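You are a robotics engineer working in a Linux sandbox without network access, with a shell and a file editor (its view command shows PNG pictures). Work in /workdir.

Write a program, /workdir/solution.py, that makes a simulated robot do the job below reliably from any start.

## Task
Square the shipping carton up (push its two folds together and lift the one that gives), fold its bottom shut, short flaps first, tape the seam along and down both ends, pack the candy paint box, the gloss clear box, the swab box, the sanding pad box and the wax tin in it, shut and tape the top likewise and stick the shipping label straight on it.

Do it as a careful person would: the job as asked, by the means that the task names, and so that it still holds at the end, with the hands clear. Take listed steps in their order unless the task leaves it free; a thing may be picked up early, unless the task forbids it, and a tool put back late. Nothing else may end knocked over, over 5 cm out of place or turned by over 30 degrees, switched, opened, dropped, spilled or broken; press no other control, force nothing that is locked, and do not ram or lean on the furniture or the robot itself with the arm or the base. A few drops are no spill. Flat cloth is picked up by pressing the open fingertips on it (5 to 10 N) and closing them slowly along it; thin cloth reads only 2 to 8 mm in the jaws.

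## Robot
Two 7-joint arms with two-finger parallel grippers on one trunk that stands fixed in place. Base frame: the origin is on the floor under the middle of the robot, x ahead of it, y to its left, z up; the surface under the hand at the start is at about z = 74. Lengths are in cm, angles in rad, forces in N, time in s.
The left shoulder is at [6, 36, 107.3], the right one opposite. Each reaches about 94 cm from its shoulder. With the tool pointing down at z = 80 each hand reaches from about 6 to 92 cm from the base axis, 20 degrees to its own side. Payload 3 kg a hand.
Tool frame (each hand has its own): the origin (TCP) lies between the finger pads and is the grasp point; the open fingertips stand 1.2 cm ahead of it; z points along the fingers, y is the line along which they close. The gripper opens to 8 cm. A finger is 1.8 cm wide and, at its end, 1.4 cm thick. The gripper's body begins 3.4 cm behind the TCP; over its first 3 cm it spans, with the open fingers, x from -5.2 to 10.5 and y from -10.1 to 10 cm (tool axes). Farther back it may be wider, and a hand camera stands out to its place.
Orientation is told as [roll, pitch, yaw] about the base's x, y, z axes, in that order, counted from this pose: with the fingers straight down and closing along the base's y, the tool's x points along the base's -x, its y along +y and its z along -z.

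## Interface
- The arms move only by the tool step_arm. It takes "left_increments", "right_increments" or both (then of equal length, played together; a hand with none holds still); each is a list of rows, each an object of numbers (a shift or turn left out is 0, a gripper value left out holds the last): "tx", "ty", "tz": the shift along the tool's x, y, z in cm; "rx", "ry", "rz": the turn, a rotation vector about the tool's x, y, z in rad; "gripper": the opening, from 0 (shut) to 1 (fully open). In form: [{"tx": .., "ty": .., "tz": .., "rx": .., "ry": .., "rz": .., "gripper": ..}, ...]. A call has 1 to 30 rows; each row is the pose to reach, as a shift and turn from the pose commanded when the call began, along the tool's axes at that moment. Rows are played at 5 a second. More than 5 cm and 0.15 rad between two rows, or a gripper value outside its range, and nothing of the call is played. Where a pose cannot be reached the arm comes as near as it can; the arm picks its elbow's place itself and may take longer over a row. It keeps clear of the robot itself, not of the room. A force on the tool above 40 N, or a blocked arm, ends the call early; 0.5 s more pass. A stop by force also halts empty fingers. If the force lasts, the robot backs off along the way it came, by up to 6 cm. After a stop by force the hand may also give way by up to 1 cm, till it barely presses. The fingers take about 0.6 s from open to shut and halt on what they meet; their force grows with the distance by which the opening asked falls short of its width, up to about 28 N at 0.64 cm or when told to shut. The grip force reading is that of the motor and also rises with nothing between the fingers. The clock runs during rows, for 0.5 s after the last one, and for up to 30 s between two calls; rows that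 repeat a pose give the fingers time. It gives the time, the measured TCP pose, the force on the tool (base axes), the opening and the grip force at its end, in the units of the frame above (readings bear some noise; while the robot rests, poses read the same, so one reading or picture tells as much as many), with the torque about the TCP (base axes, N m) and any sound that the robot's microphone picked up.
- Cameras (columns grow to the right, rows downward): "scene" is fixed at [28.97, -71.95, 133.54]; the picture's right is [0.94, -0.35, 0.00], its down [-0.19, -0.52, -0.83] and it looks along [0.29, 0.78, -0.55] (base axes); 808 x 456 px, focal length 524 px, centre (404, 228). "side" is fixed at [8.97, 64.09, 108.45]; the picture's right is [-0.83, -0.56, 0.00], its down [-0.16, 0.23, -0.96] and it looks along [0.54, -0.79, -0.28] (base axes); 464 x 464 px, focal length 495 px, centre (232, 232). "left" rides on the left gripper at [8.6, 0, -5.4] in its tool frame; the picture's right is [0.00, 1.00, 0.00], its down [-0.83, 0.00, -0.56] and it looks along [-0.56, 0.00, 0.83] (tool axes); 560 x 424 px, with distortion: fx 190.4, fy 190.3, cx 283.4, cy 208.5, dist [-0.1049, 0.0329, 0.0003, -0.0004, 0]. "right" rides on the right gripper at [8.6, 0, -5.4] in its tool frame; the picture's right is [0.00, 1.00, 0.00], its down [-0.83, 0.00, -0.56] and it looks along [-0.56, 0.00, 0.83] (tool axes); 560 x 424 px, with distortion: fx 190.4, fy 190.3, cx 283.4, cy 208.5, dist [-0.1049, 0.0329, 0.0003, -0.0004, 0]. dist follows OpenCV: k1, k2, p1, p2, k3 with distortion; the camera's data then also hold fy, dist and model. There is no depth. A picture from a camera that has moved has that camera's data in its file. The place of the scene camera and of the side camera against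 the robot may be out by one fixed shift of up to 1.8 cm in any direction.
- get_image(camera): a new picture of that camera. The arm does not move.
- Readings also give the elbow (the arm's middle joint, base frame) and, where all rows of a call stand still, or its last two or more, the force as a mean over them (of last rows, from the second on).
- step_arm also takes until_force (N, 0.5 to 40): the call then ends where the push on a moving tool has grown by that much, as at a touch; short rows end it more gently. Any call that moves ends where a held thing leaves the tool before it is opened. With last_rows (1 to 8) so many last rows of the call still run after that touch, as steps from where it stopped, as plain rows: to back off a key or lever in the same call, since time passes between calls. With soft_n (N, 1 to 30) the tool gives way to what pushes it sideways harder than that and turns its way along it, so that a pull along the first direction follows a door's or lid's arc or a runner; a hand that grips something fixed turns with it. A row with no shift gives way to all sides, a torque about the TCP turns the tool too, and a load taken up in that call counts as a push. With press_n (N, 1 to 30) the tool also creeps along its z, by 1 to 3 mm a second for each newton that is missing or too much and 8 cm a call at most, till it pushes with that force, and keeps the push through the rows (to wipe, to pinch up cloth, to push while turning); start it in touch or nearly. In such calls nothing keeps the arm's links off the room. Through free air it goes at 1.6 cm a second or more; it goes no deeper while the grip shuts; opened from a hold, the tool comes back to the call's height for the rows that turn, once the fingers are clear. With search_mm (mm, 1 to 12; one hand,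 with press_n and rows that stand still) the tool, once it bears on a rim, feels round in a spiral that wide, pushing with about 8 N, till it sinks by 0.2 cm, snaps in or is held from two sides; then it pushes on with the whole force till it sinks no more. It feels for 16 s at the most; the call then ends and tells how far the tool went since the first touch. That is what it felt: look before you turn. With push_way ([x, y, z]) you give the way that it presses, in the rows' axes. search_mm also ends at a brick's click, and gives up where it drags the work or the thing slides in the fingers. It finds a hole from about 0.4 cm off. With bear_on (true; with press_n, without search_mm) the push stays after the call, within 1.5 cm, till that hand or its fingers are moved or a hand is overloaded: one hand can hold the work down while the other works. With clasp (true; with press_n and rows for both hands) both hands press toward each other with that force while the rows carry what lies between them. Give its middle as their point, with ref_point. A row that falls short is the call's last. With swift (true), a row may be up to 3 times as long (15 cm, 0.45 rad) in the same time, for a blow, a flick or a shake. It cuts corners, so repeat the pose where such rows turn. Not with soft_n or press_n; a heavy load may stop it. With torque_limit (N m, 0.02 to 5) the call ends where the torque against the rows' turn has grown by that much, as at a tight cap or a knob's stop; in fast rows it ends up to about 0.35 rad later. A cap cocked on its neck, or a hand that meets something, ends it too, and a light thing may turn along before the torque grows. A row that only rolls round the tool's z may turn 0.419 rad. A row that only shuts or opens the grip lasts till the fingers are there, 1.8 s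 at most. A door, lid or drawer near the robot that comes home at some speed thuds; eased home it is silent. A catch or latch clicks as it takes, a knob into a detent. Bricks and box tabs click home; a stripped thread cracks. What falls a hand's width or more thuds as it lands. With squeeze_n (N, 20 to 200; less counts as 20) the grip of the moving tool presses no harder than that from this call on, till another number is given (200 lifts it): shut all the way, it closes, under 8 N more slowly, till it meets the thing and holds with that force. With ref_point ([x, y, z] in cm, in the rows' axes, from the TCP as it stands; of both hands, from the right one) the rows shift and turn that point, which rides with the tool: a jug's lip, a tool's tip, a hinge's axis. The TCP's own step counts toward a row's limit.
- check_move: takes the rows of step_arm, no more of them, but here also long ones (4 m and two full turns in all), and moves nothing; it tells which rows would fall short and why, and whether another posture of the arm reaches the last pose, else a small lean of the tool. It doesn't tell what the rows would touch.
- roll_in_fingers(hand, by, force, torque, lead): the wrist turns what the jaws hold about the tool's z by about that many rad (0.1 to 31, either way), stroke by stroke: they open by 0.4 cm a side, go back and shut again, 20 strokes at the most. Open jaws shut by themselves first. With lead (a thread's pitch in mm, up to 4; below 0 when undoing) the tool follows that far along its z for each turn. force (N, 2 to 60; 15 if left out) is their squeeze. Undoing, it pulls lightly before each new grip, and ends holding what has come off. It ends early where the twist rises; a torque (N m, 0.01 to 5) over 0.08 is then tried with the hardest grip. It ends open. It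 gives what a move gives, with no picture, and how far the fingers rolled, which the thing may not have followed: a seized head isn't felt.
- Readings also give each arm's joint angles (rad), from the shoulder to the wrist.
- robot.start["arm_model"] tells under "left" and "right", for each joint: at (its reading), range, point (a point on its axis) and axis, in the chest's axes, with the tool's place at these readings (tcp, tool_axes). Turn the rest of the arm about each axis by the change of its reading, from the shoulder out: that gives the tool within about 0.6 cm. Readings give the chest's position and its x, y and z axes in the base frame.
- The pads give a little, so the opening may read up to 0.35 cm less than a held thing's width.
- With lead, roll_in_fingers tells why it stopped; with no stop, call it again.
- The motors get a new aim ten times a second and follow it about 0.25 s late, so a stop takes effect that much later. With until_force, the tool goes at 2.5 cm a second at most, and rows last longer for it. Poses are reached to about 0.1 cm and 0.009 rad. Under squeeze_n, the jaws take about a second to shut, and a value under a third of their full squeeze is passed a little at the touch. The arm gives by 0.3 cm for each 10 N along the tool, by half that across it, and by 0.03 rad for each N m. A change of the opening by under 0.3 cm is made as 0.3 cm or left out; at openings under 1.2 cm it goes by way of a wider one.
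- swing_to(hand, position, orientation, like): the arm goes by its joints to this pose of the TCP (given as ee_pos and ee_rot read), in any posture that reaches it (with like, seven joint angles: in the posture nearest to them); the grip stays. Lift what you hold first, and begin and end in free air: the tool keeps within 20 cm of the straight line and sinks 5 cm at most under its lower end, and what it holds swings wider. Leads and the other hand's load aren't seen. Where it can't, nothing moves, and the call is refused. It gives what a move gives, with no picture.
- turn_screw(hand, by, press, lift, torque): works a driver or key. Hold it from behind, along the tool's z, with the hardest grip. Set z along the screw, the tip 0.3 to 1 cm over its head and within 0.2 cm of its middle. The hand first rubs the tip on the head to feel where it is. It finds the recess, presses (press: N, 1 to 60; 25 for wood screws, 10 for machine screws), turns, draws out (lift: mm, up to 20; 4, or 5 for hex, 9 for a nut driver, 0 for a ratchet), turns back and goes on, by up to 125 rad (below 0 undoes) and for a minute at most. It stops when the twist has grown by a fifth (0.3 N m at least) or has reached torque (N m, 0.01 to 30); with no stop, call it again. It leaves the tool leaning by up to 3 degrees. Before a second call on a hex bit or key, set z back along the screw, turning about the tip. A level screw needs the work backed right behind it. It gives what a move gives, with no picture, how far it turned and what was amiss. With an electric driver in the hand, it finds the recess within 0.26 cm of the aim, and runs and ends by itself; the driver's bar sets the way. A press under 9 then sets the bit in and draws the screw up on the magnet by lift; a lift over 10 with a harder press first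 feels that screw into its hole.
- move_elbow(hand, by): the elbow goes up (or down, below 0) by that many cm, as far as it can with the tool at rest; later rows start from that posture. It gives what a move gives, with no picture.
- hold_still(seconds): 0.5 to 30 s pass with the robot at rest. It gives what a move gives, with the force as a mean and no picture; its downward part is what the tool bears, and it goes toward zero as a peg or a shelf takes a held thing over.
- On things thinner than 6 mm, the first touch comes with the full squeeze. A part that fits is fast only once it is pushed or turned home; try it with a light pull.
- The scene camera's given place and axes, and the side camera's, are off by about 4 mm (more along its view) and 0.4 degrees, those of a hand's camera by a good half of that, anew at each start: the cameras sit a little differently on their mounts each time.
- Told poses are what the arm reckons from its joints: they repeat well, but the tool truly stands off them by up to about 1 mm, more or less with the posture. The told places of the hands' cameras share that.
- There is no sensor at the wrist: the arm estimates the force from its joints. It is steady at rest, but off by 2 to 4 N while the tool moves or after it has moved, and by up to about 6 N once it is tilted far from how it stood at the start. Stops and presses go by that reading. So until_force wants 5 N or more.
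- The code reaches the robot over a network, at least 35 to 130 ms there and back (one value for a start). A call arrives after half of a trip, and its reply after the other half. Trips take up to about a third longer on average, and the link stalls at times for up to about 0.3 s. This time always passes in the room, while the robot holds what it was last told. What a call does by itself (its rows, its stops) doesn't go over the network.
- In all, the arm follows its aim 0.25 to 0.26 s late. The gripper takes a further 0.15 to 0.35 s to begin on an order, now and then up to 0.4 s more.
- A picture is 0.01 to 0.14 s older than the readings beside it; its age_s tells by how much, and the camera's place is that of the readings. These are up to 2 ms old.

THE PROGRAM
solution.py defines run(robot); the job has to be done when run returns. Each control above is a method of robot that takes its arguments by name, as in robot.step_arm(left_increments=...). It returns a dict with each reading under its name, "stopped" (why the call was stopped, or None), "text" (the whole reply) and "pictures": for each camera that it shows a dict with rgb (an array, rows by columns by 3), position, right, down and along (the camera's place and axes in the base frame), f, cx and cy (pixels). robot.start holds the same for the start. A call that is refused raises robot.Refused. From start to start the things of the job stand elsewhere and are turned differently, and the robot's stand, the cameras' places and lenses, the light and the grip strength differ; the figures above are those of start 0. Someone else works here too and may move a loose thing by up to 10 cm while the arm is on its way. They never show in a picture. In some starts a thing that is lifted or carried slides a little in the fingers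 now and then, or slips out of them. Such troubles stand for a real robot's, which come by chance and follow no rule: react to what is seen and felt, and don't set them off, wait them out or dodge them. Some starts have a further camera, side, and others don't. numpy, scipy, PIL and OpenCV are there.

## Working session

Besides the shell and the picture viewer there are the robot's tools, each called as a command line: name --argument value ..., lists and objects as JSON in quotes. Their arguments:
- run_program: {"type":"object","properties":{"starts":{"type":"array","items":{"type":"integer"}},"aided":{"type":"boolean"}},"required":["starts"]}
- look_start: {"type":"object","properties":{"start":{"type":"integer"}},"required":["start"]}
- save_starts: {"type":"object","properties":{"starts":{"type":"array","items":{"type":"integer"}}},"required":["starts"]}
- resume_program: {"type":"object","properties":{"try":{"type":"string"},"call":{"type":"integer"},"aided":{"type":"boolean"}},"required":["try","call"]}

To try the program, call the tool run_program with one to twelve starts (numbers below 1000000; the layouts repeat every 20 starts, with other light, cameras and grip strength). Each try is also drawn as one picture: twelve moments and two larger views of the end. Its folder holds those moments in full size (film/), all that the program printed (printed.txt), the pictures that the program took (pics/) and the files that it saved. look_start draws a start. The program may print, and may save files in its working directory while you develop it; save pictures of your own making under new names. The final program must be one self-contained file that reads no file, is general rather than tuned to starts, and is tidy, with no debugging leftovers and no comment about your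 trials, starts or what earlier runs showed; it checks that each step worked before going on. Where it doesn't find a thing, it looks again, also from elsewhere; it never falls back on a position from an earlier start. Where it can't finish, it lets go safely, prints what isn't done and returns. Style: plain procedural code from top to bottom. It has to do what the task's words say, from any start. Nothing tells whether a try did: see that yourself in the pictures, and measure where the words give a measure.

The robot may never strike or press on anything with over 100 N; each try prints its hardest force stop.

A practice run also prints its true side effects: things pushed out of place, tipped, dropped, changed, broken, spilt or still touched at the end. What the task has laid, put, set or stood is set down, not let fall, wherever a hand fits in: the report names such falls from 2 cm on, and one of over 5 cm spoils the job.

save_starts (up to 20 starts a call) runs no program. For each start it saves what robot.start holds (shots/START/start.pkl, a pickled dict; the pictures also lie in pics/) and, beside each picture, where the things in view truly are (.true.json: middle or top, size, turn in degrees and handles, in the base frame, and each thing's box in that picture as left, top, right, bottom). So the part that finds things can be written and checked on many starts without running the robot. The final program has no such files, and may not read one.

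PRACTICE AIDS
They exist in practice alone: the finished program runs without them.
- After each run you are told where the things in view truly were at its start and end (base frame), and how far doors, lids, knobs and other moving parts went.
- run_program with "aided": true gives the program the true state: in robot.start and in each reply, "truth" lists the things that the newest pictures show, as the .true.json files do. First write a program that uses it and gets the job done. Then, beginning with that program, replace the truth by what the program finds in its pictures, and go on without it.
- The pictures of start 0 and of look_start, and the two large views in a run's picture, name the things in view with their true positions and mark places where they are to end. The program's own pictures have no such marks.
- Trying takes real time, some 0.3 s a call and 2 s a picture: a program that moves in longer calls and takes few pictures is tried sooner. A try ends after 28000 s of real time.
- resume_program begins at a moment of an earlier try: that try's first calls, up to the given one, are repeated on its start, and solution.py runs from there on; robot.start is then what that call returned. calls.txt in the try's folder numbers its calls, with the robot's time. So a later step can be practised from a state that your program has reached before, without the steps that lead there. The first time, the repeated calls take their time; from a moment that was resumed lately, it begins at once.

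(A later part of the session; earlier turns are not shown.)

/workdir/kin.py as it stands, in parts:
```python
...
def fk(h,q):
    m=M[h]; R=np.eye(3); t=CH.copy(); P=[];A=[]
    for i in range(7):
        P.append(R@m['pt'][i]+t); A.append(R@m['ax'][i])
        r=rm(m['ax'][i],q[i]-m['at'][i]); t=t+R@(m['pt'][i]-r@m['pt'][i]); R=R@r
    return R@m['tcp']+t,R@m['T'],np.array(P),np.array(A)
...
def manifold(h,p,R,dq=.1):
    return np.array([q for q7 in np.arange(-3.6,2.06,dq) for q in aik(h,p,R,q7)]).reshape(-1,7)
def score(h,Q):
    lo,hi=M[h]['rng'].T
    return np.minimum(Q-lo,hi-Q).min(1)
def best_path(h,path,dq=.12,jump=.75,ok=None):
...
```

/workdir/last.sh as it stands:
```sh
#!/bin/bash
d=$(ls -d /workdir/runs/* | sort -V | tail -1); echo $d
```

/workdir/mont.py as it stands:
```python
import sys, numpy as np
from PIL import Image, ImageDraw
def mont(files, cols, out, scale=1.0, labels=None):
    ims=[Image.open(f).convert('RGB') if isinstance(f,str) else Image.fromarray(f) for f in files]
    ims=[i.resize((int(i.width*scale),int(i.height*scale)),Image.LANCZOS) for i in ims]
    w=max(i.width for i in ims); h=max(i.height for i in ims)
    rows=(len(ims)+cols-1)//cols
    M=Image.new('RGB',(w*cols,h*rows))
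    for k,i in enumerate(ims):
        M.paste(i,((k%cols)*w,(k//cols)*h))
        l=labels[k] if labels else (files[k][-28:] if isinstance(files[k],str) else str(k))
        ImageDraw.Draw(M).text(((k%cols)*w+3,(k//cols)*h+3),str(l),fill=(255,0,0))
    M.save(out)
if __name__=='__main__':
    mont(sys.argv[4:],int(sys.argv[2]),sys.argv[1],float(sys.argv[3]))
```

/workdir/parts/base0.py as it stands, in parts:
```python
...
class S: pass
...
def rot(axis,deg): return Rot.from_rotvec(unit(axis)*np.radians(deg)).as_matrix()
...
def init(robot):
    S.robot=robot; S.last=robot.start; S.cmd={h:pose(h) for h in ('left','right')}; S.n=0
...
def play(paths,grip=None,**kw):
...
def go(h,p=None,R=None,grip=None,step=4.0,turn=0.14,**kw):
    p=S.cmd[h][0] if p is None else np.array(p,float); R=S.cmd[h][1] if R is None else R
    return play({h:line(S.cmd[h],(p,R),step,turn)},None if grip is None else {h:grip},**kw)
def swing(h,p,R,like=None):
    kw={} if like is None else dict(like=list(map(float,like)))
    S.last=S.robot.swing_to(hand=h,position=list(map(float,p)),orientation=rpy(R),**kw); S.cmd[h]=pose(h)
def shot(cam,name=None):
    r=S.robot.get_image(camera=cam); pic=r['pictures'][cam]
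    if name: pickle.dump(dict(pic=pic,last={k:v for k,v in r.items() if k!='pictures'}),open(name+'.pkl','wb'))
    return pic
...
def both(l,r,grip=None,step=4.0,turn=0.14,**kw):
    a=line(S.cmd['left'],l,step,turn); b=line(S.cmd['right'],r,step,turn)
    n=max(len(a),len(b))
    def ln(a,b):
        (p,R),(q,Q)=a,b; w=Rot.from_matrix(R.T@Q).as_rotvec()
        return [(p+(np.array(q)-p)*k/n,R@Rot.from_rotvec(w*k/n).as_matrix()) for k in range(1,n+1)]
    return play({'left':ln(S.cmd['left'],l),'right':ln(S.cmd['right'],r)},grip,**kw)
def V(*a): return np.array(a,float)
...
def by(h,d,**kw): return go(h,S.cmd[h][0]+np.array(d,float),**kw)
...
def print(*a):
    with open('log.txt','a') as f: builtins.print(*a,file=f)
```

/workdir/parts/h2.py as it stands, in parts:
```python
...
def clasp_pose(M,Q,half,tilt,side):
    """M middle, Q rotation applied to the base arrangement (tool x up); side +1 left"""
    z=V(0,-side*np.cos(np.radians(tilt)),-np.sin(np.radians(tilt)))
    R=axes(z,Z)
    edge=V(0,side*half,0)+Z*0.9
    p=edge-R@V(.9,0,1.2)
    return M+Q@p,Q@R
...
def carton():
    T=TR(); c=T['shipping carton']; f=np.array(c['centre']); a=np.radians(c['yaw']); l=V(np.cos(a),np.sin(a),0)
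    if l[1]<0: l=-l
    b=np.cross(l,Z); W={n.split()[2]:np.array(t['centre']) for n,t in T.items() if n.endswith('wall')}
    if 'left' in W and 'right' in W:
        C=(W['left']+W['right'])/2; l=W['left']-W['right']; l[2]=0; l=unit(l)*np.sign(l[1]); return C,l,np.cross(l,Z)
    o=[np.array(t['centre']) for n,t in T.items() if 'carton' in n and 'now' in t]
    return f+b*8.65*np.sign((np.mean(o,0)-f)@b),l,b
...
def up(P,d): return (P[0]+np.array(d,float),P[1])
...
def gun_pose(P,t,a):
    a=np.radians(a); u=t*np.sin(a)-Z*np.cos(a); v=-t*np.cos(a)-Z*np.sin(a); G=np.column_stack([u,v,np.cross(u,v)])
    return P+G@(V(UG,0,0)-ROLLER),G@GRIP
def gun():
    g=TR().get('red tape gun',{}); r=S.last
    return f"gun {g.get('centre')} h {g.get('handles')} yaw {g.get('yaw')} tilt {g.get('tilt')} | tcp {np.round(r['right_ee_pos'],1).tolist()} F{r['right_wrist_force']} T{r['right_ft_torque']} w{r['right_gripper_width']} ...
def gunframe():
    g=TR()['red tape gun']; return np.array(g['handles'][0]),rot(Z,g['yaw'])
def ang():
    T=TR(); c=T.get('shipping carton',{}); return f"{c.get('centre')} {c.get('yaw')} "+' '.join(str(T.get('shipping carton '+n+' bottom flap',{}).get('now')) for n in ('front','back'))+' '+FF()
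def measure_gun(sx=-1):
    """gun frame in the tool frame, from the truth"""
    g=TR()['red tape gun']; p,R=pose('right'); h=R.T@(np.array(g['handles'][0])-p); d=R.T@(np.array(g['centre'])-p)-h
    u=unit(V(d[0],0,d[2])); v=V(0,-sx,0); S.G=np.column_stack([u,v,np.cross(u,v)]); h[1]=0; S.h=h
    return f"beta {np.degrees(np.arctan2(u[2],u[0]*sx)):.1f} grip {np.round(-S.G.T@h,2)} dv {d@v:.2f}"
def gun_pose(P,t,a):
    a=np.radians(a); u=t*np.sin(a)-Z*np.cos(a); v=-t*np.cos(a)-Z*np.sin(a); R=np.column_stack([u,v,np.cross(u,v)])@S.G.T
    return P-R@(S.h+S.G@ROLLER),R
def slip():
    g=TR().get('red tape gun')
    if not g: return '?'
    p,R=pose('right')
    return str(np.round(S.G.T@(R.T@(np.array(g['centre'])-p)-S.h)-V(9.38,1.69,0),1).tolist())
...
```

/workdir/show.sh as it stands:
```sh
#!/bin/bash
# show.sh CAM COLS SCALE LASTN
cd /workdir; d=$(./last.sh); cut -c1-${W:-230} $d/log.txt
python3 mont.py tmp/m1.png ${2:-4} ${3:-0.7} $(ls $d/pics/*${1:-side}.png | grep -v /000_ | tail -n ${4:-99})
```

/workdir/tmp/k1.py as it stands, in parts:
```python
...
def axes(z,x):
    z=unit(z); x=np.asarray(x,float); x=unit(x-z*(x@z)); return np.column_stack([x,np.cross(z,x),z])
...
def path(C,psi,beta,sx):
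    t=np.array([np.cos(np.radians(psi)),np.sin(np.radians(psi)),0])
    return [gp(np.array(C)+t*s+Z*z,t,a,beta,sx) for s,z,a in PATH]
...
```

```bash
cd /workdir; cat >> kin.py <<'E'
def caps(h,q):
    p,R,P,A=fk(h,q); x,y,z=R.T; sh=P[1]; el=P[3]; wr=P[5]; j7=p-21*z
    return [(sh-[0,0,30],sh,8),(sh,el,7),(el,wr,6.5),(wr,j7,5.5),(j7,p-10*z,4.5),(p-7*z-7*y,p-7*z+7*y,3.6),(p-6.5*z-3*x,p-6.5*z+8*x,3),(p-3*z,p,2.5)]
def segd(a,b,c,d):
    t=np.linspace(0,1,12)[:,None]; P=a+(b-a)*t; e=d-c; s=np.clip((P-c)@e/(e@e+1e-9),0,1)[:,None]
    return np.linalg.norm(P-c-s*e,axis=1).min()
def gap(ql,qr):
    return min((segd(a,b,c,d)-r-s,i,j) for i,(a,b,r) in enumerate(caps('left',ql)) for j,(c,d,s) in enumerate(caps('right',qr)))
E
cat > tmp/k2.py <<'E'
import sys; sys.path.insert(0,'tmp'); from k1 import *
np.set_printoptions(precision=2,suppress=True,linewidth=200)
for C,psi in (((46.9,-14.1,92.9),89),((52,-13,92.9),102),((52,-13,84.5),102)):
    P=path(C,psi,28,1); m,Q=best_path('right',P,dq=.08,jump=.6); print(C,psi,m)
    for (p,R),q in zip(P,Q): F=fk('right',q)[2]; print('  ',q,p.round(),'el',F[3].round(),'wr',F[5].round())
    t=np.array([np.cos(np.radians(psi)),np.sin(np.radians(psi)),0]); b=np.cross(t,Z)
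    for s,o,zd,xd in ((0,6,-Z,b),(0,6,-Z,-b),(0,6,-Z,t),(-5,6,-Z,t),(0,6,-Z-.5*b,b),(0,6,-Z-.5*b,t),(-6,6,-Z-.5*b,t),(-6,0,-Z,t),(-6,6,-Z-.5*t,t)):
        M_=manifold('left',np.array(C)+s*t+o*b+1.2*Z,axes(zd,xd),.15); M_=M_[score('left',M_)>.3]
        if not len(M_): print('none'); continue
        g=[min(gap(ql,qr) for qr in Q[-4:]) for ql in M_]; i=int(np.argmax([x[0] for x in g])); j=np.abs(M_[:,2]).argmin()
        print(s,o,zd,xd,'best',np.round(g[i],1),M_[i],'plain',np.round(g[j],1))
E
./py tmp/k2.py
```

```text
(46.9, -14.1, 92.9) 89 0.14594269663403558
   [-2.29  1.44  1.24  2.68 -2.55  0.01  1.76] [ 46. -44.  97.] el [ -9. -65. 109.] wr [ 28. -58.  97.]
   [-2.32  1.33  1.41  2.74 -2.44  0.04  1.76] [ 46. -44. 102.] el [ -9. -64. 113.] wr [ 28. -57. 102.]
   [-2.38  1.16  1.78  2.82 -2.35  0.16  1.84] [ 46. -39. 107.] el [ -9. -61. 122.] wr [ 28. -53. 112.]
   [-2.4   1.    2.16  2.87 -2.22  0.29  1.92] [ 46. -33. 110.] el [ -7. -57. 128.] wr [ 29. -45. 118.]
   [-2.16  1.02  2.35  2.89 -1.96  0.66  1.76] [ 46. -26. 111.] el [ -2. -59. 129.] wr [ 28. -36. 121.]
   [-1.58  1.09  2.27  2.81 -1.91  1.24  1.68] [ 46. -18. 112.] el [ 12. -62. 126.] wr [ 28. -26. 123.]
   [-1.06  1.08  2.13  2.64 -1.93  1.66  1.6 ] [ 46. -10. 113.] el [ 25. -55. 126.] wr [ 28. -16. 124.]
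   [-0.66  0.91  1.94  2.4  -1.89  1.83  1.52] [ 46.  -2. 112.] el [ 29. -44. 129.] wr [ 28.  -5. 124.]
   [-0.18  1.08  1.71  2.13 -2.08  2.16  1.28] [ 46.   7. 110.] el [ 34. -33. 123.] wr [ 27.   6. 121.]
   [ 0.09  1.19  1.54  1.93 -2.26  2.31  1.04] [ 47.  12. 106.] el [ 35. -25. 119.] wr [ 26.  13. 116.]
   [ 0.28  1.27  1.37  1.76 -2.39  2.37  0.8 ] [ 47.  16. 101.] el [ 33. -20. 115.] wr [ 26.  18. 108.]
   [ 0.31  1.27  1.29  1.74 -2.34  2.33  0.88] [47. 16. 97.] el [ 33. -19. 115.] wr [ 26.  18. 105.]
0 6 [-0. -0. -1.] [ 1.   -0.02  0.  ] best [-6.2  2.   5. ] [ 0.09  0.81  0.95  1.58 -0.71  1.13 -1.95] plain [-8.  2.  2.]
0 6 [-0. -0. -1.] [-1.    0.02 -0.  ] best [-6.1  2.   5. ] [ 0.07  0.82  0.97  1.58 -0.73  1.14  1.2 ] plain [-7.8  2.   2. ]
0 6 [-0. -0. -1.] [0.02 1.   0.  ] best [-5.4  2.   6. ] [-0.01  0.94  1.13  1.57 -0.89  1.22 -0.3 ] plain [-6.4  2.   2. ]
-5 6 [-0. -0. -1.] [0.02 1.   0.  ] best [-6.3  2.   3. ] [ 0.63  0.7   0.31  1.41 -0.23  1.06 -0.6 ] plain [-9.3  2.   2. ]
0 6 [-0.5   0.01 -1.  ] [ 1.   -0.02  0.  ] best [-5.  2.  6.] [ 0.31  0.93  0.7   1.16 -0.2   1.52 -2.25] plain [-8.  2.  3.]
0 6 [-0.5   0.01 -1.  ] [0.02 1.   0.  ] best [-5.5  2.   5. ] [ 0.41  0.87  0.51  1.16 -0.06  1.51 -0.75] plain [-7.  2.  5.]
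-6 6 [-0.5   0.01 -1.  ] [0.02 1.   0.  ] best [-10.8   1.    2. ] [ 0.95  1.15 -0.49  0.61  0.73  1.81 -0.9 ] plain [-12.1   1.    3. ]
-6 0 [-0. -0. -1.] [0.02 1.   0.  ] best [-6.5  2.   5. ] [ 0.28  0.78  0.86  1.56 -0.63  1.11 -0.3 ] plain [-9.6  2.   2. ]
-6 6 [-0.01 -0.5  -1.  ] [0.02 1.   0.  ] best [-7.3  2.   7. ] [-0.11  1.08  1.19  1.67 -0.94  0.74 -0.3 ] plain [-8.7  2.   2. ]
(52, -13, 92.9) 102 0.4036251294133564
   [-1.84  1.32  1.22  2.57 -1.08 -0.16  0.4 ] [ 58. -43.  97.] el [  5. -68. 112.] wr [ 37. -51.  96.]
   [-1.85  1.25  1.31  2.48 -1.6  -0.11  0.96] [ 57. -42. 102.] el [  5. -68. 115.] wr [ 39. -55. 100.]
   [-1.9   1.25  1.55  2.52 -1.98  0.15  1.28] [ 56. -38. 107.] el [  4. -67. 117.] wr [ 40. -53. 108.]
   [-1.87  1.17  1.75  2.59 -2.11  0.35  1.44] [ 55. -32. 110.] el [  5. -66. 121.] wr [ 39. -47. 114.]
   [-1.83  0.96  1.97  2.63 -2.13  0.48  1.6 ] [ 54. -24. 111.] el [  7. -61. 128.] wr [ 38. -38. 120.]
   [-1.65  0.88  2.11  2.63 -2.03  0.74  1.6 ] [ 52. -17. 112.] el [ 11. -58. 131.] wr [ 36. -29. 122.]
   [-1.33  0.83  2.11  2.57 -1.96  1.08  1.52] [ 50.  -9. 113.] el [ 18. -54. 132.] wr [ 34. -19. 123.]
   [-0.8   0.98  1.94  2.45 -2.04  1.58  1.36] [ 49.  -1. 112.] el [ 29. -48. 127.] wr [ 31.  -9. 123.]
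   [-0.35  1.01  1.74  2.25 -2.12  1.88  1.2 ] [ 47.   7. 110.] el [ 33. -37. 125.] wr [ 28.   1. 121.]
   [-0.05  1.19  1.59  2.11 -2.35  2.14  0.96] [ 46.  13. 106.] el [ 36. -29. 119.] wr [ 26.   8. 115.]
   [ 0.16  1.18  1.38  1.97 -2.4   2.2   0.8 ] [ 45.  16. 101.] el [ 34. -23. 118.] wr [ 24.  14. 108.]
   [ 0.21  1.18  1.29  1.96 -2.37  2.16  0.88] [45. 16. 97.] el [ 34. -22. 117.] wr [ 24.  14. 105.]
0 6 [-0. -0. -1.] [ 0.98  0.21 -0.  ] best [-3.7  2.   6. ] [-0.11  1.23  1.4   1.45 -1.21  1.45 -1.65] plain [-7.5  2.   5. ]
0 6 [-0. -0. -1.] [-0.98 -0.21  0.  ] best [-3.6  2.   6. ] [-0.12  1.27  1.44  1.44 -1.25  1.48  1.5 ] plain [-7.5  2.   5. ]
0 6 [-0. -0. -1.] [-0.21  0.98  0.  ] best [-4.3  2.   6. ] [-0.05  1.02  1.17  1.47 -0.96  1.29 -0.15] plain [-7.5  2.   5. ]
-5 6 [-0. -0. -1.] [-0.21  0.98  0.  ] best [-6.4  2.   6. ] [ 0.1   1.19  1.25  1.2  -1.1   1.43 -0.15] plain [-7.3  2.   5. ]
0 6 [-0.49 -0.1  -1.  ] [ 0.98  0.21 -0.  ] best [-2.5  2.   6. ] [ 0.06  1.19  1.15  1.08 -0.59  1.58 -1.95] plain [-5.7  2.   5. ]
0 6 [-0.49 -0.1  -1.  ] [-0.21  0.98  0.  ] best [-3.2  2.   6. ] [ 0.12  1.08  0.96  1.1  -0.42  1.53 -0.45] plain [-4.5  2.   6. ]
none
-6 0 [-0. -0. -1.] [-0.21  0.98  0.  ] best [-5.9  2.   3. ] [ 0.76  0.68  0.13  1.42 -0.1   1.05 -0.45] plain [-5.9  2.   3. ]
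-6 6 [ 0.1  -0.49 -1.  ] [-0.21  0.98  0.  ] best [-6.1  2.   7. ] [-0.11  1.07  1.13  1.59 -0.96  0.72 -0.15] plain [-9.4  2.   5. ]
(52, -13, 84.5) 102 0.28014989929746936
   [-1.73  1.43  1.    2.39 -1.51 -0.23  0.64] [ 58. -43.  89.] el [  8. -69. 107.] wr [ 38. -53.  87.]
   [-1.79  1.45  1.15  2.34 -2.06 -0.08  1.2 ] [ 57. -42.  93.] el [  7. -69. 108.] wr [ 40. -57.  92.]
   [-1.84  1.43  1.36  2.48 -2.3   0.19  1.36] [ 56. -38.  99.] el [  5. -69. 110.] wr [ 40. -53. 100.]
   [-1.8   1.33  1.53  2.6  -2.44  0.42  1.52] [ 55. -32. 101.] el [  7. -68. 115.] wr [ 40. -47. 107.]
   [-1.68  1.13  1.71  2.68 -2.45  0.63  1.68] [ 54. -24. 103.] el [ 11. -65. 122.] wr [ 38. -38. 112.]
   [-1.49  0.94  1.85  2.69 -2.33  0.85  1.76] [ 52. -17. 104.] el [ 16. -59. 128.] wr [ 37. -29. 115.]
   [-1.18  0.86  1.87  2.63 -2.19  1.14  1.68] [ 50.  -9. 104.] el [ 22. -54. 130.] wr [ 34. -19. 116.]
   [-0.73  0.94  1.74  2.5  -2.15  1.54  1.52] [ 49.  -1. 104.] el [ 30. -46. 127.] wr [ 31.  -9. 116.]
   [-0.28  1.14  1.59  2.3  -2.28  1.93  1.28] [ 47.   7. 102.] el [ 36. -36. 121.] wr [ 28.   2. 113.]
   [-0.01  1.31  1.46  2.12 -2.46  2.15  1.04] [46. 13. 98.] el [ 37. -28. 115.] wr [ 26.   9. 107.]
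   [ 0.22  1.3   1.26  1.94 -2.49  2.2   0.88] [45. 16. 92.] el [ 35. -22. 113.] wr [ 24.  14. 100.]
   [ 0.27  1.3   1.17  1.9  -2.45  2.16  0.96] [45. 16. 88.] el [ 34. -20. 113.] wr [24. 14. 97.]
0 6 [-0. -0. -1.] [ 0.98  0.21 -0.  ] best [-2.5  2.   6. ] [-0.07  1.24  1.22  1.47 -1.19  1.27 -1.65] plain [-5.6  2.   5. ]
0 6 [-0. -0. -1.] [-0.98 -0.21  0.  ] best [-2.6  2.   6. ] [-0.08  1.27  1.25  1.47 -1.23  1.3   1.5 ] plain [-5.6  2.   5. ]
0 6 [-0. -0. -1.] [-0.21  0.98  0.  ] best [-2.2  2.   6. ] [ 0.02  1.06  0.99  1.49 -0.95  1.12 -0.15] plain [-5.5  2.   5. ]
-5 6 [-0. -0. -1.] [-0.21  0.98  0.  ] best [-4.  2.  6.] [ 0.14  1.23  1.09  1.24 -1.07  1.26 -0.15] plain [-5.2  2.   5. ]
0 6 [-0.49 -0.1  -1.  ] [ 0.98  0.21 -0.  ] best [-1.4  2.   6. ] [ 0.05  1.33  1.16  1.11 -0.72  1.48 -1.95] plain [-3.5  2.   5. ]
0 6 [-0.49 -0.1  -1.  ] [-0.21  0.98  0.  ] best [-1.6  2.   6. ] [ 0.11  1.21  0.97  1.13 -0.52  1.42 -0.45] plain [-4.4  2.   5. ]
none
-6 0 [-0. -0. -1.] [-0.21  0.98  0.  ] best [-5.  2.  2.] [ 0.78  0.8   0.11  1.44 -0.1   0.91 -0.45] plain [-5.  2.  2.]
-6 6 [ 0.1  -0.49 -1.  ] [-0.21  0.98  0.  ] best [-5.  2.  6.] [ 0.1   0.99  0.78  1.6  -0.67  0.46 -0.3 ] plain [-8.3  2.   5. ]
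```

```bash
cd /workdir; cat > tmp/k3.py <<'E'
import sys; sys.path.insert(0,'tmp'); from k1 import *
np.set_printoptions(precision=2,suppress=True,linewidth=200)
def f(arg):
    x,y,psi,z=arg; C=np.array((x,y,z))
    P=path(C,psi,28,1); m,Q=best_path('right',P,dq=.12,jump=.8)
    if Q is None: return f'{arg} none'
    t=np.array([np.cos(np.radians(psi)),np.sin(np.radians(psi)),0]); b=np.cross(t,Z); res=[]
    for s in (-4,3,9):
      for kb,kt in ((0,0),(.5,0),(1,0),(.5,.5),(.5,-.4)):
        for xn,xd in (('b',b),('t',t),('-b',-b)):
            p=C+s*t+6*b+1.2*Z; R=axes(-Z-kb*b-kt*t,xd)
            M_=manifold('left',p,R,.25); M_=M_[score('left',M_)>.3]
            M_=[q for q in M_ if fk('left',q)[2][3,2]>100]
            if not len(M_): continue
            g=[min(gap(ql,qr) for qr in Q[-2:]) for ql in M_]; i=int(np.argmax([x[0] for x in g])); j=np.abs(np.array(M_)[:,2]).argmin()
            res.append((round(g[i][0],1),round(g[j][0],1),s,kb,kt,xn,g[i][1:],np.round(M_[i],1).tolist()))
    res.sort(reverse=True); o=f'{arg} m {m:.2f}\n'+'\n'.join('     '+str(r).replace('np.float64','') for r in res[:2])
    res.sort(key=lambda r:-r[1]); return o+'\n   plain '+str(res[0]).replace('np.float64','')
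A=[(x,y,psi,92.9) for psi in (95,115,135) for x,y in ((50,-12),(54,-12),(52,-20))]
with Pool(2) as p:
    for o in p.map(f,A): print(o)
E
time ./py tmp/k3.py
```

```text
(50, -12, 95, 92.9) m 0.36
     ((6.8), (6.8), 3, 0, 0, 'b', (1, 2), [0.8, 0.5, -0.1, 1.7, 0.0, 0.9, -2.4])
     ((6.8), (4.8), 9, 0, 0, 't', (2, 5), [-1.8, -0.5, 2.4, 1.9, 0.4, 0.9, -1.1])
   plain ((6.8), (6.8), 3, 0, 0, 'b', (1, 2), [0.8, 0.5, -0.1, 1.7, 0.0, 0.9, -2.4])
(54, -12, 95, 92.9) m 0.42
     ((5.7), (5.7), 3, 0, 0, 'b', (1, 2), [0.7, 0.6, 0.0, 1.6, -0.0, 1.0, -2.4])
     ((5.7), (3.9), 9, 0, 0, 'b', (2, 2), [1.0, 0.5, -0.5, 1.8, 0.3, 0.9, -2.6])
   plain ((5.7), (5.7), 3, 0, 0, 'b', (1, 2), [0.7, 0.6, 0.0, 1.6, -0.0, 1.0, -2.4])
(52, -20, 95, 92.9) m 0.43
     ((4.0), (2.5), 9, 0, 0, '-b', (2, 5), [1.1, 0.6, -0.5, 1.6, 0.3, 1.0, 0.6])
     ((3.7), (3.7), 3, 0, 0, '-b', (2, 5), [0.8, 0.7, 0.1, 1.3, -0.0, 1.1, 0.9])
   plain ((3.7), (3.7), 3, 0, 0, '-b', (2, 5), [0.8, 0.7, 0.1, 1.3, -0.0, 1.1, 0.9])
(50, -12, 115, 92.9) m 0.46
     ((9.6), (8.9), 9, 1, 0, 'b', (0, 3), [-0.2, 0.8, 0.9, 1.7, 0.1, 1.3, -2.1])
     ((9.6), (8.1), 9, 1, 0, 't', (0, 3), [-0.2, 0.7, 0.8, 1.7, 0.2, 1.3, -0.6])
   plain ((9.6), (8.9), 9, 1, 0, 'b', (0, 3), [-0.2, 0.8, 0.9, 1.7, 0.1, 1.3, -2.1])
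(54, -12, 115, 92.9) m 0.41
     ((10.5), (6.2), 9, 1, 0, 't', (2, 5), [-0.3, 1.1, 1.2, 1.5, -0.2, 1.5, -0.4])
     ((10.4), (6.9), 9, 1, 0, 'b', (2, 7), [-0.4, 1.2, 1.3, 1.5, -0.4, 1.5, -1.8])
   plain ((10.4), (6.9), 9, 1, 0, 'b', (2, 7), [-0.4, 1.2, 1.3, 1.5, -0.4, 1.5, -1.8])
(52, -20, 115, 92.9) m 0.34
     ((11.3), (6.3), 9, 1, 0, 'b', (2, 7), [-0.2, 1.1, 1.1, 1.4, -0.2, 1.4, -1.8])
     ((11.3), (4.7), 9, 1, 0, 't', (2, 7), [-0.1, 1.0, 1.0, 1.4, -0.1, 1.4, -0.4])
   plain ((11.2), (8.0), 9, 1, 0, '-b', (2, 7), [-0.2, 1.3, 1.3, 1.4, -0.4, 1.5, 1.4])
(50, -12, 135, 92.9) m 0.39
     ((18.2), (15.9), -4, 1, 0, '-b', (2, 7), [-0.3, 1.3, 1.3, 1.5, -0.5, 1.2, 1.6])
     ((18.1), (13.8), -4, 1, 0, 'b', (2, 7), [-0.2, 1.1, 1.2, 1.5, -0.2, 1.1, -1.6])
   plain ((16.9), (16.2), 3, 1, 0, 'b', (5, 7), [-0.5, 1.4, 1.5, 1.8, -0.7, 1.2, -1.4])
(54, -12, 135, 92.9) m 0.40
     ((16.9), (14.6), 3, 1, 0, 'b', (5, 7), [-0.4, 1.1, 1.2, 1.7, -0.3, 1.1, -1.6])
     ((16.9), (12.0), 3, 1, 0, '-b', (5, 7), [-0.5, 1.3, 1.4, 1.6, -0.5, 1.2, 1.6])
   plain ((16.9), (14.6), 3, 1, 0, 'b', (5, 7), [-0.4, 1.1, 1.2, 1.7, -0.3, 1.1, -1.6])
(52, -20, 135, 92.9) m 0.27
     ((16.9), (15.9), 3, 1, 0, '-b', (5, 7), [-0.2, 1.2, 1.3, 1.5, -0.4, 1.1, 1.6])
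     ((16.9), (14.5), 3, 1, 0, 'b', (5, 7), [-0.3, 1.4, 1.4, 1.5, -0.6, 1.2, -1.4])
   plain ((16.9), (15.9), 3, 1, 0, '-b', (5, 7), [-0.2, 1.2, 1.3, 1.5, -0.4, 1.1, 1.6])
real	0m9.533s
user	0m17.923s
sys	0m0.152s
```

```bash
cd /workdir; sed -n '/^def run/,$p' runs/019_start15/solution.py; sed -n '/^def run/,$p' runs/021_start15/solution.py;  sed -n '/^def run/,$p' runs/018_start15/solution.py; sed -n '140,144p' runs/018_start15/calls.txt; cat > tmp/k4.py <<'E'
import sys; sys.path.insert(0,'tmp'); from k1 import *
np.set_printoptions(precision=2,suppress=True,linewidth=200)
for C,psi in (((51,-13,92.9),115),((51,-13,84.5),115)):
    P=path(C,psi,28,1); m,Q=best_path('right',P,dq=.08,jump=.6); print(C,psi,m)
    for (p,R),q in zip(P,Q): F=fk('right',q)[2]; print('  ',q,p.round(),'el',F[3].round(),'wr',F[5].round())
b=np.radians(28); R=axes(X*np.sin(b)-Z*np.cos(b),X)
for z in (78,105):
  M_=manifold('right',np.array([46,-47,z]),R,.2)
  for q in M_: print(q,score('right',q[None]),fk('right',q)[2][3].round())
E
./py tmp/k4.py
```

```text
def run(robot):
    init(robot); shot('side')
    both(up(S.cmd['left'],(5,25,3)),up(S.cmd['right'],(-5,-15,3)))
    go('right',V(46,-48,98),R0); go('left',V(45,15,108),R0); shot('side'); print(gun())
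    for ug in (4.6,0,-3):
        H,G=gunframe(); p=H+G@V(ug,0,0)
        go('right',p+Z*8,G@R0,grip=.7); go('right',p,step=2); print(ug,gun())
        play({'right':[S.cmd['right']]*5},{'right':0}); print(' shut',gun())
        by('right',(0,0,8),step=1); print(' up',gun()); S.last=robot.hold_still(seconds=5); print(' later',gun()); shot('side')
        if ug==-3: break
        by('right',(0,0,-8),step=1); play({'right':[S.cmd['right']]*4},{'right':.7}); by('right',(0,0,8)); print(' back',gun())
    for h in (15,22,27,30):
        go('right',V(p[0]+27-np.sqrt(max(0,27.2**2-h*h))*1 if h<27 else p[0]+20,p[1],77+h),step=1.5); print(h,gun())
    shot('side'); shot('right')
def run(robot):
    init(robot); shot('side'); C,l,b=carton(); C[2]=92.95
    RL=axes(-Z*np.cos(.4)-l*np.sin(.4),l); tip=C+l*9.5
    go('left',tip+Z*14-RL[:,2]*1.2,RL,grip=.7)
    for h in (6,3,1,.5,.2):
        go('left',tip+Z*h-RL[:,2]*1.2,step=1); print(h,ang())
    def G(s,z,a): return gun_pose(C+l*s+Z*z,l,a)
    by('right',(0,0,12)); go('right',*G(-20,6,30)); note(); go('right',*G(-16,-5,45)); print(ang(),slip()); note(); shot('side')
    for s in (-14,-13.6,-13.2,-12.8):
        go('right',*G(s,-5,45),step=.4); print(s,ang(),slip())
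    shot('side'); shot('right')
    for s,z,a in ((-12.9,-3,45),(-13,-1,45),(-13,0,40),(-12.8,.6,35),(-12.2,1.0,25),(-10,1.1,10),(-7,1.1,0),(-3,1.1,-5)):
        go('right',*G(s,z,a),step=.6,turn=.06); print(s,z,a,ang(),slip())
        if s in (-13,-10,-3): shot('side')
    shot('right'); shot('scene'); shot('left')
    print([n for n in TR() if 'carton' not in n])
    print(S.last['text'][-600:])
def run(robot):
    init(robot); shot('side')
    for top in (138,146,155):
        C,l,b=carton(); print(C,l,b,ang())
        both(up(S.cmd['left'],(0,0,106-S.cmd['left'][0][2])),up(S.cmd['right'],(0,0,106-S.cmd['right'][0][2])))
        P=long_fold(C,l,b,92.7)
        L,R=[up(p,Z*9) for p in P(0,2)]
        both(up(L,l*15),up(R,-l*15)); both(L,R); note()
        both(*P(0,2)); a0=0; ok=True
        for a1 in (8,14,20,26,32,40,60,90):
            pair([P(a) for a in np.linspace(a0,a1,4)[1:]]); print('at',a1,ang()); a0=a1
            if abs(S.last['left_wrist_force'][0])>24: ok=False; break
        shot('side')
        if ok: break
        pair([P(a) for a in np.linspace(a0,-20,6)[1:]]); both(L,R); print(ang()); both(up(L,l*15),up(R,-l*15))
        C,l,b=carton(); Q=short_fold(C,l,b,92.3,0,0)
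        both(*[up(p,Z*12) for p in Q(60)]); both(*Q(60))
        pair([Q(a) for a in np.linspace(60,top,10)[1:]]); S.last=robot.hold_still(seconds=8); print('held',ang())
        pair([Q(a) for a in np.linspace(top,60,10)[1:]]); print('released',ang())
    S.last=robot.hold_still(seconds=8); note()
    pair([P(a) for a in np.linspace(90,35,7)[1:]]); print('  released',flaps(),FF())
    both(*[up(p,Z*10) for p in P(35)]); shot('side'); print(flaps())
140 270.6 s hold_still
141 272.3 s step_arm
142 274.3 s step_arm
143 274.3 s get_image
(51, -13, 92.9) 115 0.34309205314101754
   [-1.71  1.35  1.42  2.44  0.    0.13 -0.56] [ 63. -41.  97.] el [ 10. -68. 113.] wr [ 43. -50. 103.]
   [-1.74  1.38  1.44  2.45 -0.57  0.15 -0.08] [ 63. -40. 102.] el [  9. -68. 112.] wr [ 43. -51. 104.]
   [-1.74  1.25  1.51  2.47 -1.16  0.11  0.4 ] [ 61. -36. 107.] el [  9. -67. 117.] wr [ 43. -49. 107.]
   [-1.72  1.28  1.64  2.49 -1.75  0.28  0.88] [ 58. -31. 110.] el [ 10. -67. 117.] wr [ 43. -47. 111.]
   [-1.64  1.37  1.8   2.59 -2.    0.6   1.04] [ 55. -24. 111.] el [ 12. -67. 115.] wr [ 40. -40. 116.]
   [-1.51  1.27  1.93  2.65 -2.09  0.8   1.2 ] [ 52. -16. 112.] el [ 15. -65. 119.] wr [ 37. -32. 119.]
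   [-1.33  1.11  2.04  2.66 -2.09  1.02  1.28] [ 48.  -9. 113.] el [ 19. -60. 125.] wr [ 34. -24. 122.]
   [-1.03  0.98  2.05  2.6  -2.06  1.3   1.28] [ 45.  -2. 112.] el [ 25. -53. 128.] wr [ 29. -14. 122.]
   [-0.59  0.91  1.89  2.48 -2.07  1.64  1.2 ] [ 41.   6. 110.] el [ 30. -42. 129.] wr [ 24.  -4. 121.]
   [-0.22  1.02  1.67  2.38 -2.23  1.95  1.04] [ 39.  11. 106.] el [ 34. -34. 124.] wr [ 21.   2. 116.]
   [ 0.03  1.19  1.47  2.3  -2.47  2.19  0.8 ] [ 38.  14. 101.] el [ 35. -27. 118.] wr [ 18.   7. 108.]
   [ 0.07  1.18  1.38  2.28 -2.46  2.17  0.88] [38. 14. 97.] el [ 35. -26. 118.] wr [ 18.   7. 105.]
(51, -13, 84.5) 115 0.057506809615650134
   [-1.35  1.41  1.07  1.76 -2.67 -0.52  2.  ] [ 63. -41.  89.] el [ 20. -65. 109.] wr [ 55. -62.  90.]
   [-1.39  1.29  1.13  1.86 -2.65 -0.46  2.  ] [ 63. -40.  93.] el [ 19. -65. 113.] wr [ 54. -61.  96.]
   [-1.49  1.13  1.29  2.08 -2.72 -0.25  2.  ] [ 61. -36.  99.] el [ 16. -65. 119.] wr [ 52. -56. 105.]
   [-1.57  1.03  1.43  2.32 -2.57 -0.    1.76] [ 58. -31. 101.] el [ 14. -64. 123.] wr [ 48. -49. 108.]
   [-1.6   1.03  1.61  2.52 -2.47  0.3   1.6 ] [ 55. -24. 103.] el [ 13. -63. 124.] wr [ 43. -41. 111.]
   [-1.52  0.99  1.77  2.65 -2.42  0.59  1.6 ] [ 52. -16. 104.] el [ 15. -61. 126.] wr [ 39. -32. 114.]
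   [-1.34  0.86  1.89  2.68 -2.31  0.86  1.6 ] [ 48.  -9. 104.] el [ 19. -56. 130.] wr [ 35. -23. 116.]
   [-0.99  0.8   1.87  2.64 -2.19  1.2   1.52] [ 45.  -2. 104.] el [ 24. -49. 131.] wr [ 30. -13. 116.]
   [-0.47  0.88  1.67  2.51 -2.18  1.62  1.36] [ 41.   6. 102.] el [ 31. -40. 128.] wr [ 25.  -4. 114.]
   [-0.11  1.    1.45  2.38 -2.27  1.91  1.2 ] [39. 11. 98.] el [ 34. -31. 124.] wr [ 21.   3. 108.]
   [ 0.13  1.19  1.28  2.25 -2.47  2.15  0.96] [38. 14. 92.] el [ 35. -24. 117.] wr [ 18.   7. 101.]
   [ 0.2   1.19  1.18  2.21 -2.45  2.12  1.04] [38. 14. 88.] el [ 34. -23. 116.] wr [18.  8. 97.]
[ 1.03 -1.51 -2.01  2.67 -2.28  0.94 -2.4 ] [0.21] [ -4. -67. 106.]
[-2.11  1.51  1.13  2.67 -2.28  0.94 -2.4 ] [0.21] [ -4. -67. 106.]
[ 1.18 -1.24 -2.02  2.63 -2.25  0.71 -2.2 ] [0.4] [  1. -68. 114.]
[-1.97  1.24  1.12  2.63 -2.25  0.71 -2.2 ] [0.4] [  1. -68. 114.]
[ 1.32 -1.01 -2.07  2.59 -2.28  0.53 -2.  ] [0.44] [  6. -66. 121.]
[-1.82  1.01  1.07  2.59 -2.28  0.53 -2.  ] [0.44] [  6. -66. 121.]
[ 1.46 -0.85 -2.14  2.56 -2.34  0.39 -1.8 ] [0.48] [ 10. -63. 125.]
[-1.69  0.85  1.    2.56 -2.34  0.39 -1.8 ] [0.48] [ 10. -63. 125.]
[ 1.59 -0.73 -2.22  2.52 -2.43  0.29 -1.6 ] [0.44] [ 13. -61. 128.]
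[-1.55  0.73  0.92  2.52 -2.43  0.29 -1.6 ] [0.44] [ 13. -61. 128.]
[ 1.72 -0.64 -2.3   2.49 -2.54  0.22 -1.4 ] [0.33] [ 15. -58. 129.]
[-1.42  0.64  0.84  2.49 -2.54  0.22 -1.4 ] [0.33] [ 15. -58. 129.]
[ 1.84 -0.58 -2.38  2.46 -2.66  0.17 -1.2 ] [0.21] [ 17. -56. 130.]
[-1.3   0.58  0.76  2.46 -2.66  0.17 -1.2 ] [0.21] [ 17. -56. 130.]
[ 1.95 -0.53 -2.45  2.44 -2.78  0.14 -1.  ] [0.08] [ 19. -54. 131.]
[-1.19  0.53  0.7   2.44 -2.78  0.14 -1.  ] [0.08] [ 19. -54. 131.]
[ 2.56 -0.38 -2.84  2.44  2.82  0.13  0.  ] [0.02] [ 23. -44. 134.]
[-0.58  0.38  0.3   2.44  2.82  0.13  0.  ] [0.04] [ 23. -44. 134.]
[-0.39  0.36  0.15  2.45  2.69  0.16  0.2 ] [0.17] [ 24. -42. 134.]
[-0.14  0.35 -0.06  2.48  2.57  0.2   0.4 ] [0.29] [ 24. -39. 134.]
[ 0.17  0.37 -0.33  2.51  2.46  0.27  0.6 ] [0.41] [ 25. -35. 134.]
[-2.63 -0.42  2.52  2.55  2.36  0.36  0.8 ] [0.23] [ 25. -31. 133.]
[ 0.51  0.42 -0.62  2.55  2.36  0.36  0.8 ] [0.49] [ 25. -31. 133.]
[-2.33 -0.55  2.26  2.58  2.29  0.48  1.  ] [0.45] [ 25. -25. 132.]
[ 0.81  0.55 -0.88  2.58  2.29  0.48  1.  ] [0.45] [ 25. -25. 132.]
[-2.09 -0.74  2.08  2.62  2.26  0.66  1.2 ] [0.41] [ 24. -18. 128.]
[ 1.05  0.74 -1.07  2.62  2.26  0.66  1.2 ] [0.41] [ 24. -18. 128.]
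[-1.9  -1.    1.98  2.66  2.27  0.87  1.4 ] [0.38] [ 22. -12. 122.]
[ 1.24  1.   -1.17  2.66  2.27  0.87  1.4 ] [0.38] [ 22. -12. 122.]
[-1.76 -1.3   1.94  2.7   2.33  1.1   1.6 ] [0.34] [ 19.  -7. 113.]
[ 1.38  1.31 -1.2   2.7   2.33  1.1   1.6 ] [0.34] [ 19.  -7. 113.]
[-1.63 -1.61  1.97  2.74  2.43  1.32  1.8 ] [0.12] [ 15.  -5. 103.]
[ 1.52  1.61 -1.17  2.74  2.43  1.32  1.8 ] [0.12] [ 15.  -5. 103.]
[-0.19 -0.57 -0.09  2.85  0.21  0.4  -3.6 ] [0.05] [ -4. -35. 138.]
[-0.01 -0.6  -0.32  2.86 -0.08  0.39 -3.4 ] [0.18] [ -5. -38. 138.]
[ 0.16 -0.64 -0.54  2.84 -0.36  0.42 -3.2 ] [0.19] [ -6. -42. 137.]
[ 0.34 -0.71 -0.74  2.82 -0.65  0.48 -3.  ] [0.22] [ -7. -47. 135.]
[-2.8   0.71  2.4   2.82 -0.65  0.48 -3.  ] [0.06] [ -7. -47. 135.]
[ 0.55 -0.86 -0.95  2.78 -0.94  0.63 -2.8 ] [0.25] [ -8. -53. 132.]
[-2.59  0.86  2.2   2.78 -0.94  0.63 -2.8 ] [0.25] [ -8. -53. 132.]
[ 0.82 -1.24 -1.12  2.74 -1.29  1.   -2.6 ] [0.3] [ -8. -62. 121.]
[-2.32  1.24  2.02  2.74 -1.29  1.   -2.6 ] [0.3] [ -8. -62. 121.]
[-1.24 -0.92  0.93  2.74  1.24  0.93  2.  ] [0.08] [  5. -13. 130.]
[ 1.9   0.92 -2.21  2.74  1.24  0.93  2.  ] [0.08] [  5. -13. 130.]
```

```bash
cd /workdir; cat > parts/t5.py <<'E'
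def rip(): return 'heard' in S.last['text']
def grip_now(h,g,n=5,**kw): play({h:[S.cmd[h]]*n},{h:g},**kw)
def qq(h='right'): return str(np.round(S.last[h+'_joint angles'],2).tolist())
def run(robot):
    init(robot); shot('side'); C,l,b=carton(); print(C,l,ang())
    both(up(S.cmd['left'],(0,25,3)),up(S.cmd['right'],(0,-25,3)))
    M=V(C[0],C[1],88); Q=np.column_stack([b,l,Z])
    L=clasp_pose(M,Q,17,12,1); R=clasp_pose(M,Q,17,12,-1)
    swing('left',L[0]+Z*14+l*4,L[1],[0.49,0.2,0.08,2.32,1.76,0.88,0.68]); swing('right',R[0]+Z*14-l*4,R[1],[0.03,0.06,-0.39,2.44,1.05,1.45,0.59])
    both(L,R,{'left':.7,'right':.7}); both(clasp_pose(M,Q,12,12,1),clasp_pose(M,Q,12,12,-1),step=1); print(ang())
    def K(M,Q,h=12): return clasp_pose(M,Q,h,12,1),clasp_pose(M,Q,h,12,-1)
    both(*K(M+Z,Q)); M2=V(53,-12,88); Q2=rot(Z,15)
    both(*K(M2+Z,Q2),step=2,turn=.05); both(*K(M2,Q2),step=.5); both(*K(M2,Q2,16),step=2); print(ang(),qq('left'),qq())
    both(*[up(p,Z*18) for p in K(M2,Q2,18)]); shot('side'); print(ang())
    H,G=gunframe(); be=np.radians(28); R=G@axes(V(np.sin(be),0,-np.cos(be)),X); p=H+G@V(5.2,0,1.0)
    swing('right',p+V(-3,0,22),R,[-1.69,0.85,1.0,2.56,-2.34,0.39,-1.8]); print(qq())
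    go('right',p-R[:,2]*6,R,grip=.55); go('right',p,step=1.5); print(gun(),qq()); shot('right'); shot('side')
    grip_now('right',0); print(gun()); by('right',(0,0,6),step=1); shot('side'); print(gun(),measure_gun(1)); by('right',(0,0,28)); shot('side'); print(measure_gun(1),qq())
    C,l,b=carton(); C[2]=92.95
    def G(s,z,a): return gun_pose(C+l*s+Z*z,l,a)
    swing('right',*G(-22,8,45),[-1.85,1.25,1.31,2.48,-1.6,0,0.96]); shot('side'); print(measure_gun(1),qq())
    RL=axes(-Z*np.cos(.4)-l*np.sin(.4),l); tip=C+l*9.5
    swing('left',tip+Z*14-RL[:,2]*1.2,RL,[0.2,0.2,0,2.2,0,1,-1.4]); print(qq('left'))
    for h in (6,3,1,.5,.2,0,-.2):
        go('left',tip+Z*h-RL[:,2]*1.2,step=1); print(h,ang())
    go('right',*G(-15,-3.5,52)); shot('side'); print(measure_gun(1),qq()); go('right',*G(-14.2,-3.5,52))
    for s in np.arange(-13.9,-12.3,.15):
        go('right',*G(s,-3.5,52),step=.3); print(round(s,2),ang(),slip(),S.last['right_ft_torque'])
        if rip(): break
    shot('side')
E
cat parts/base0.py parts/sq.py parts/h2.py parts/t5.py > solution.py
```

```text
(no output)
```

resume_program --try "018_start15" --call 143 --aided true

```text
start 15: the program crashed; ended at 293 s after 12 calls; force stops 0; side effects: none; picture: runs/026_start15/film.png
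truly, at the start (base frame, cm): shipping carton middle [48.1, -6.5, 74.2], turned -90.0 degrees; candy paint box middle [40.6, 25.0, 76.7], turned 0.0 degrees; shipping carton inside top [43.6, -6.5, 82.8], turned -90.0 degrees; gloss clear box middle [56.6, 25.0, 76.7], turned 0.0 degrees; swab box middle [39.1, 15.0, 75.9], turned 0.0 degrees; sanding pad box middle [50.4, 15.0, 76.3], turned 0.0 degrees; wax tin middle [60.8, 15.0, 76.1], turned -90.0 degrees; shipping label middle [69.0, -28.0, 81.5], turned -90.0 degrees; shipping carton back top flap middle [57.5, -23.5, 75.2], turned to 0.0 degrees (shut 90.0, open 0.0); shipping carton right top flap middle [57.1, -27.0, 74.5], turned to -0.0 degrees (shut 90.0, open 0.0); shipping carton back wall middle [48.1, -23.5, 75.2], turned to 178.0 degrees (shut 90.0, open 0.0); shipping carton right wall middle [48.1, -27.0, 74.5], turned to 2.0 degrees (shut 90.0, open 0.0); label feeder middle [71.6, -28.0, 77.7], turned -90.0 degrees; shipping carton back bottom flap middle [38.7, -23.5, 75.2], turned to 0.0 degrees (shut 90.0, open 0.0); red tape gun middle [50.6, -46.0, 76.9], turned 5.0 degrees; shipping carton right bottom flap middle [39.1, -27.0, 74.5], turned to -0.0 degrees (shut 90.0, open 0.0)
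truly, at the end (base frame, cm): shipping carton middle [44.7, -14.3, 87.6], turned -75.0 degrees; candy paint box middle [40.6, 25.0, 76.7], turned 0.0 degrees; shipping carton inside top [53.0, -12.0, 92.1], turned -75.0 degrees; gloss clear box middle [56.6, 25.0, 76.7], turned 0.0 degrees; swab box middle [39.1, 15.0, 75.9], turned 0.0 degrees; sanding pad box middle [50.6, 20.2, 76.3], turned -8.0 degrees; wax tin middle [60.8, 15.0, 76.1], turned -90.0 degrees; shipping label middle [69.0, -28.0, 81.5], turned -90.0 degrees; shipping carton right bottom flap middle [55.1, -19.6, 92.5], turned to 87.1 degrees (shut 90.0, open 0.0); shipping carton left bottom flap middle [51.0, -4.4, 92.5], turned to 87.1 degrees (shut 90.0, open 0.0); shipping carton right wall middle [56.2, -23.8, 87.6], turned to 89.9 degrees (shut 90.0, open 0.0); shipping carton left wall middle [49.9, -0.3, 87.6], turned to 89.9 degrees (shut 90.0, open 0.0); shipping carton front bottom flap middle [47.7, -13.5, 95.7], turned to 46.9 degrees (shut 90.0, open 0.0); shipping carton back bottom flap middle [58.4, -10.6, 95.7], turned to 47.0 degrees (shut 90.0, open 0.0); shipping carton back wall middle [61.4, -9.8, 87.6], turned to 90.1 degrees (shut 90.0, open 0.0); shipping carton right top flap middle [56.2, -23.8, 78.7], turned to -0.0 degrees (shut 90.0, open 0.0)
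truly, parts that move: shipping carton back top flap turns from 90 (shut) to 0 (open) degrees: 0 at the start, 0 to 1 on the way, 1 at the end; shipping carton right top flap turns from 90 (shut) to 0 (open) degrees: -0 at the start, -0 to -0 on the way, -0 at the end; shipping carton back wall turns from 90 (shut) to 0 (open) degrees: 178 at the start, 90 to 178 on the way, 90.1 at the end; shipping carton right wall turns from 90 (shut) to 0 (open) degrees: 2 at the start, 2 to 90 on the way, 89.9 at the end; shipping carton back bottom flap turns from 90 (shut) to 0 (open) degrees: 0 at the start, 0 to 47.7 on the way, 47 at the end; shipping carton right bottom flap turns from 90 (shut) to 0 (open) degrees: -0 at the start, -0 to 87.3 on the way, 87.1 at the end; shipping carton front bottom flap turns from 90 (shut) to 0 (open) degrees: 47.6 at the start, 46.9 to 47.6 on the way, 46.9 at the end; shipping carton left bottom flap turns from 90 (shut) to 0 (open) degrees: 87.3 at the start, 87.1 to 87.3 on the way, 87.1 at the end
Traceback (most recent call last):
  File "solution.py", line 245, in run
    H,G=gunframe(); be=np.radians(28); R=G@axes(V(np.sin(be),0,-np.cos(be)),X); p=H+G@V(5.2,0,1.0)
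        ~~~~~~~~^^
  File "solution.py", line 213, in gunframe
    g=TR()['red tape gun']; return np.array(g['handles'][0]),rot(Z,g['yaw'])
      ~~~~^^^^^^^^^^^^^^^^
KeyError: 'red tape gun'
```

```bash
cd /workdir; W=300 ./show.sh side 4 0.65
```

```text
[ 46.8 -14.4  87.6] [0.00819645 0.99996641 0.        ] [38.1, -14.3, 87.6] -91.0 47.6 47.7 L[-0.9, -0.5, 0.0] R[0.5, -2.0, -0.6]
[38.2, -14.3, 87.7] -91.0 47.0 47.1 L[-3.8, 11.3, 2.8] R[1.5, -8.7, -1.1]
[44.7, -14.3, 87.6] -75.0 None None L[-1.6, -1.3, 0.4] R[0.3, -0.8, 1.3] [0.41, 0.33, -0.03, 2.49, 2.13, 1.18, 0.29] [-0.09, 0.65, -0.15, 1.91, 1.11, 1.72, 0.48]
[44.7, -14.3, 87.6] -75.0 46.9 47.0 L[-1.2, -1.2, 0.2] R[1.3, 1.1, 0.9]
```

View /workdir/tmp/m1.png

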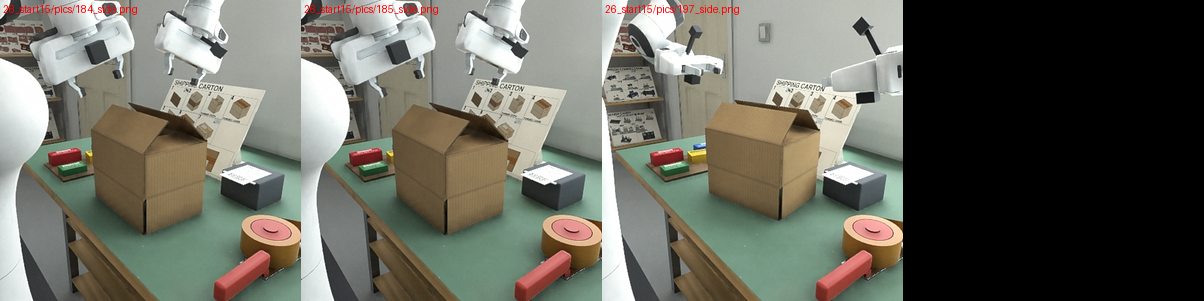

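```bash
cd /workdir; tail -2 runs/026_start15/calls.txt; python3 - <<'E'
s=open('parts/t5.py').read()
a=s.index("    both(up(S.cmd['left'],(0,25,3))"); b=s.index("    H,G=gunframe()")
s=s[:a]+"    be=np.radians(28); swing('right',V(43,-47,100),axes(V(np.sin(be),0,-np.cos(be)),X),[-1.69,0.85,1.0,2.56,-2.34,0.39,-1.8]); shot('right'); print(qq())\n"+s[b:]
s=s.replace("    swing('right',p+V(-3,0,22),R,[-1.69,0.85,1.0,2.56,-2.34,0.39,-1.8]); print(qq())\n","")
s=s.replace("    C,l,b=carton(); C[2]=92.95\n","    C[2]=92.95\n").replace("shot('side'); print(gun(),measure_gun(1))","shot('right'); print(gun(),measure_gun(1))").replace("shot('side'); print(measure_gun(1),qq())\n    C[2]","shot('right'); print(measure_gun(1),qq())\n    C[2]").replace("shot('right'); shot('side')","shot('side'); shot('right')")
open('parts/t5.py','w').write(s)
E
cat parts/base0.py parts/sq.py parts/h2.py parts/t5.py > solution.py
```

```text
154 292.4 s step_arm
155 292.5 s get_image
```

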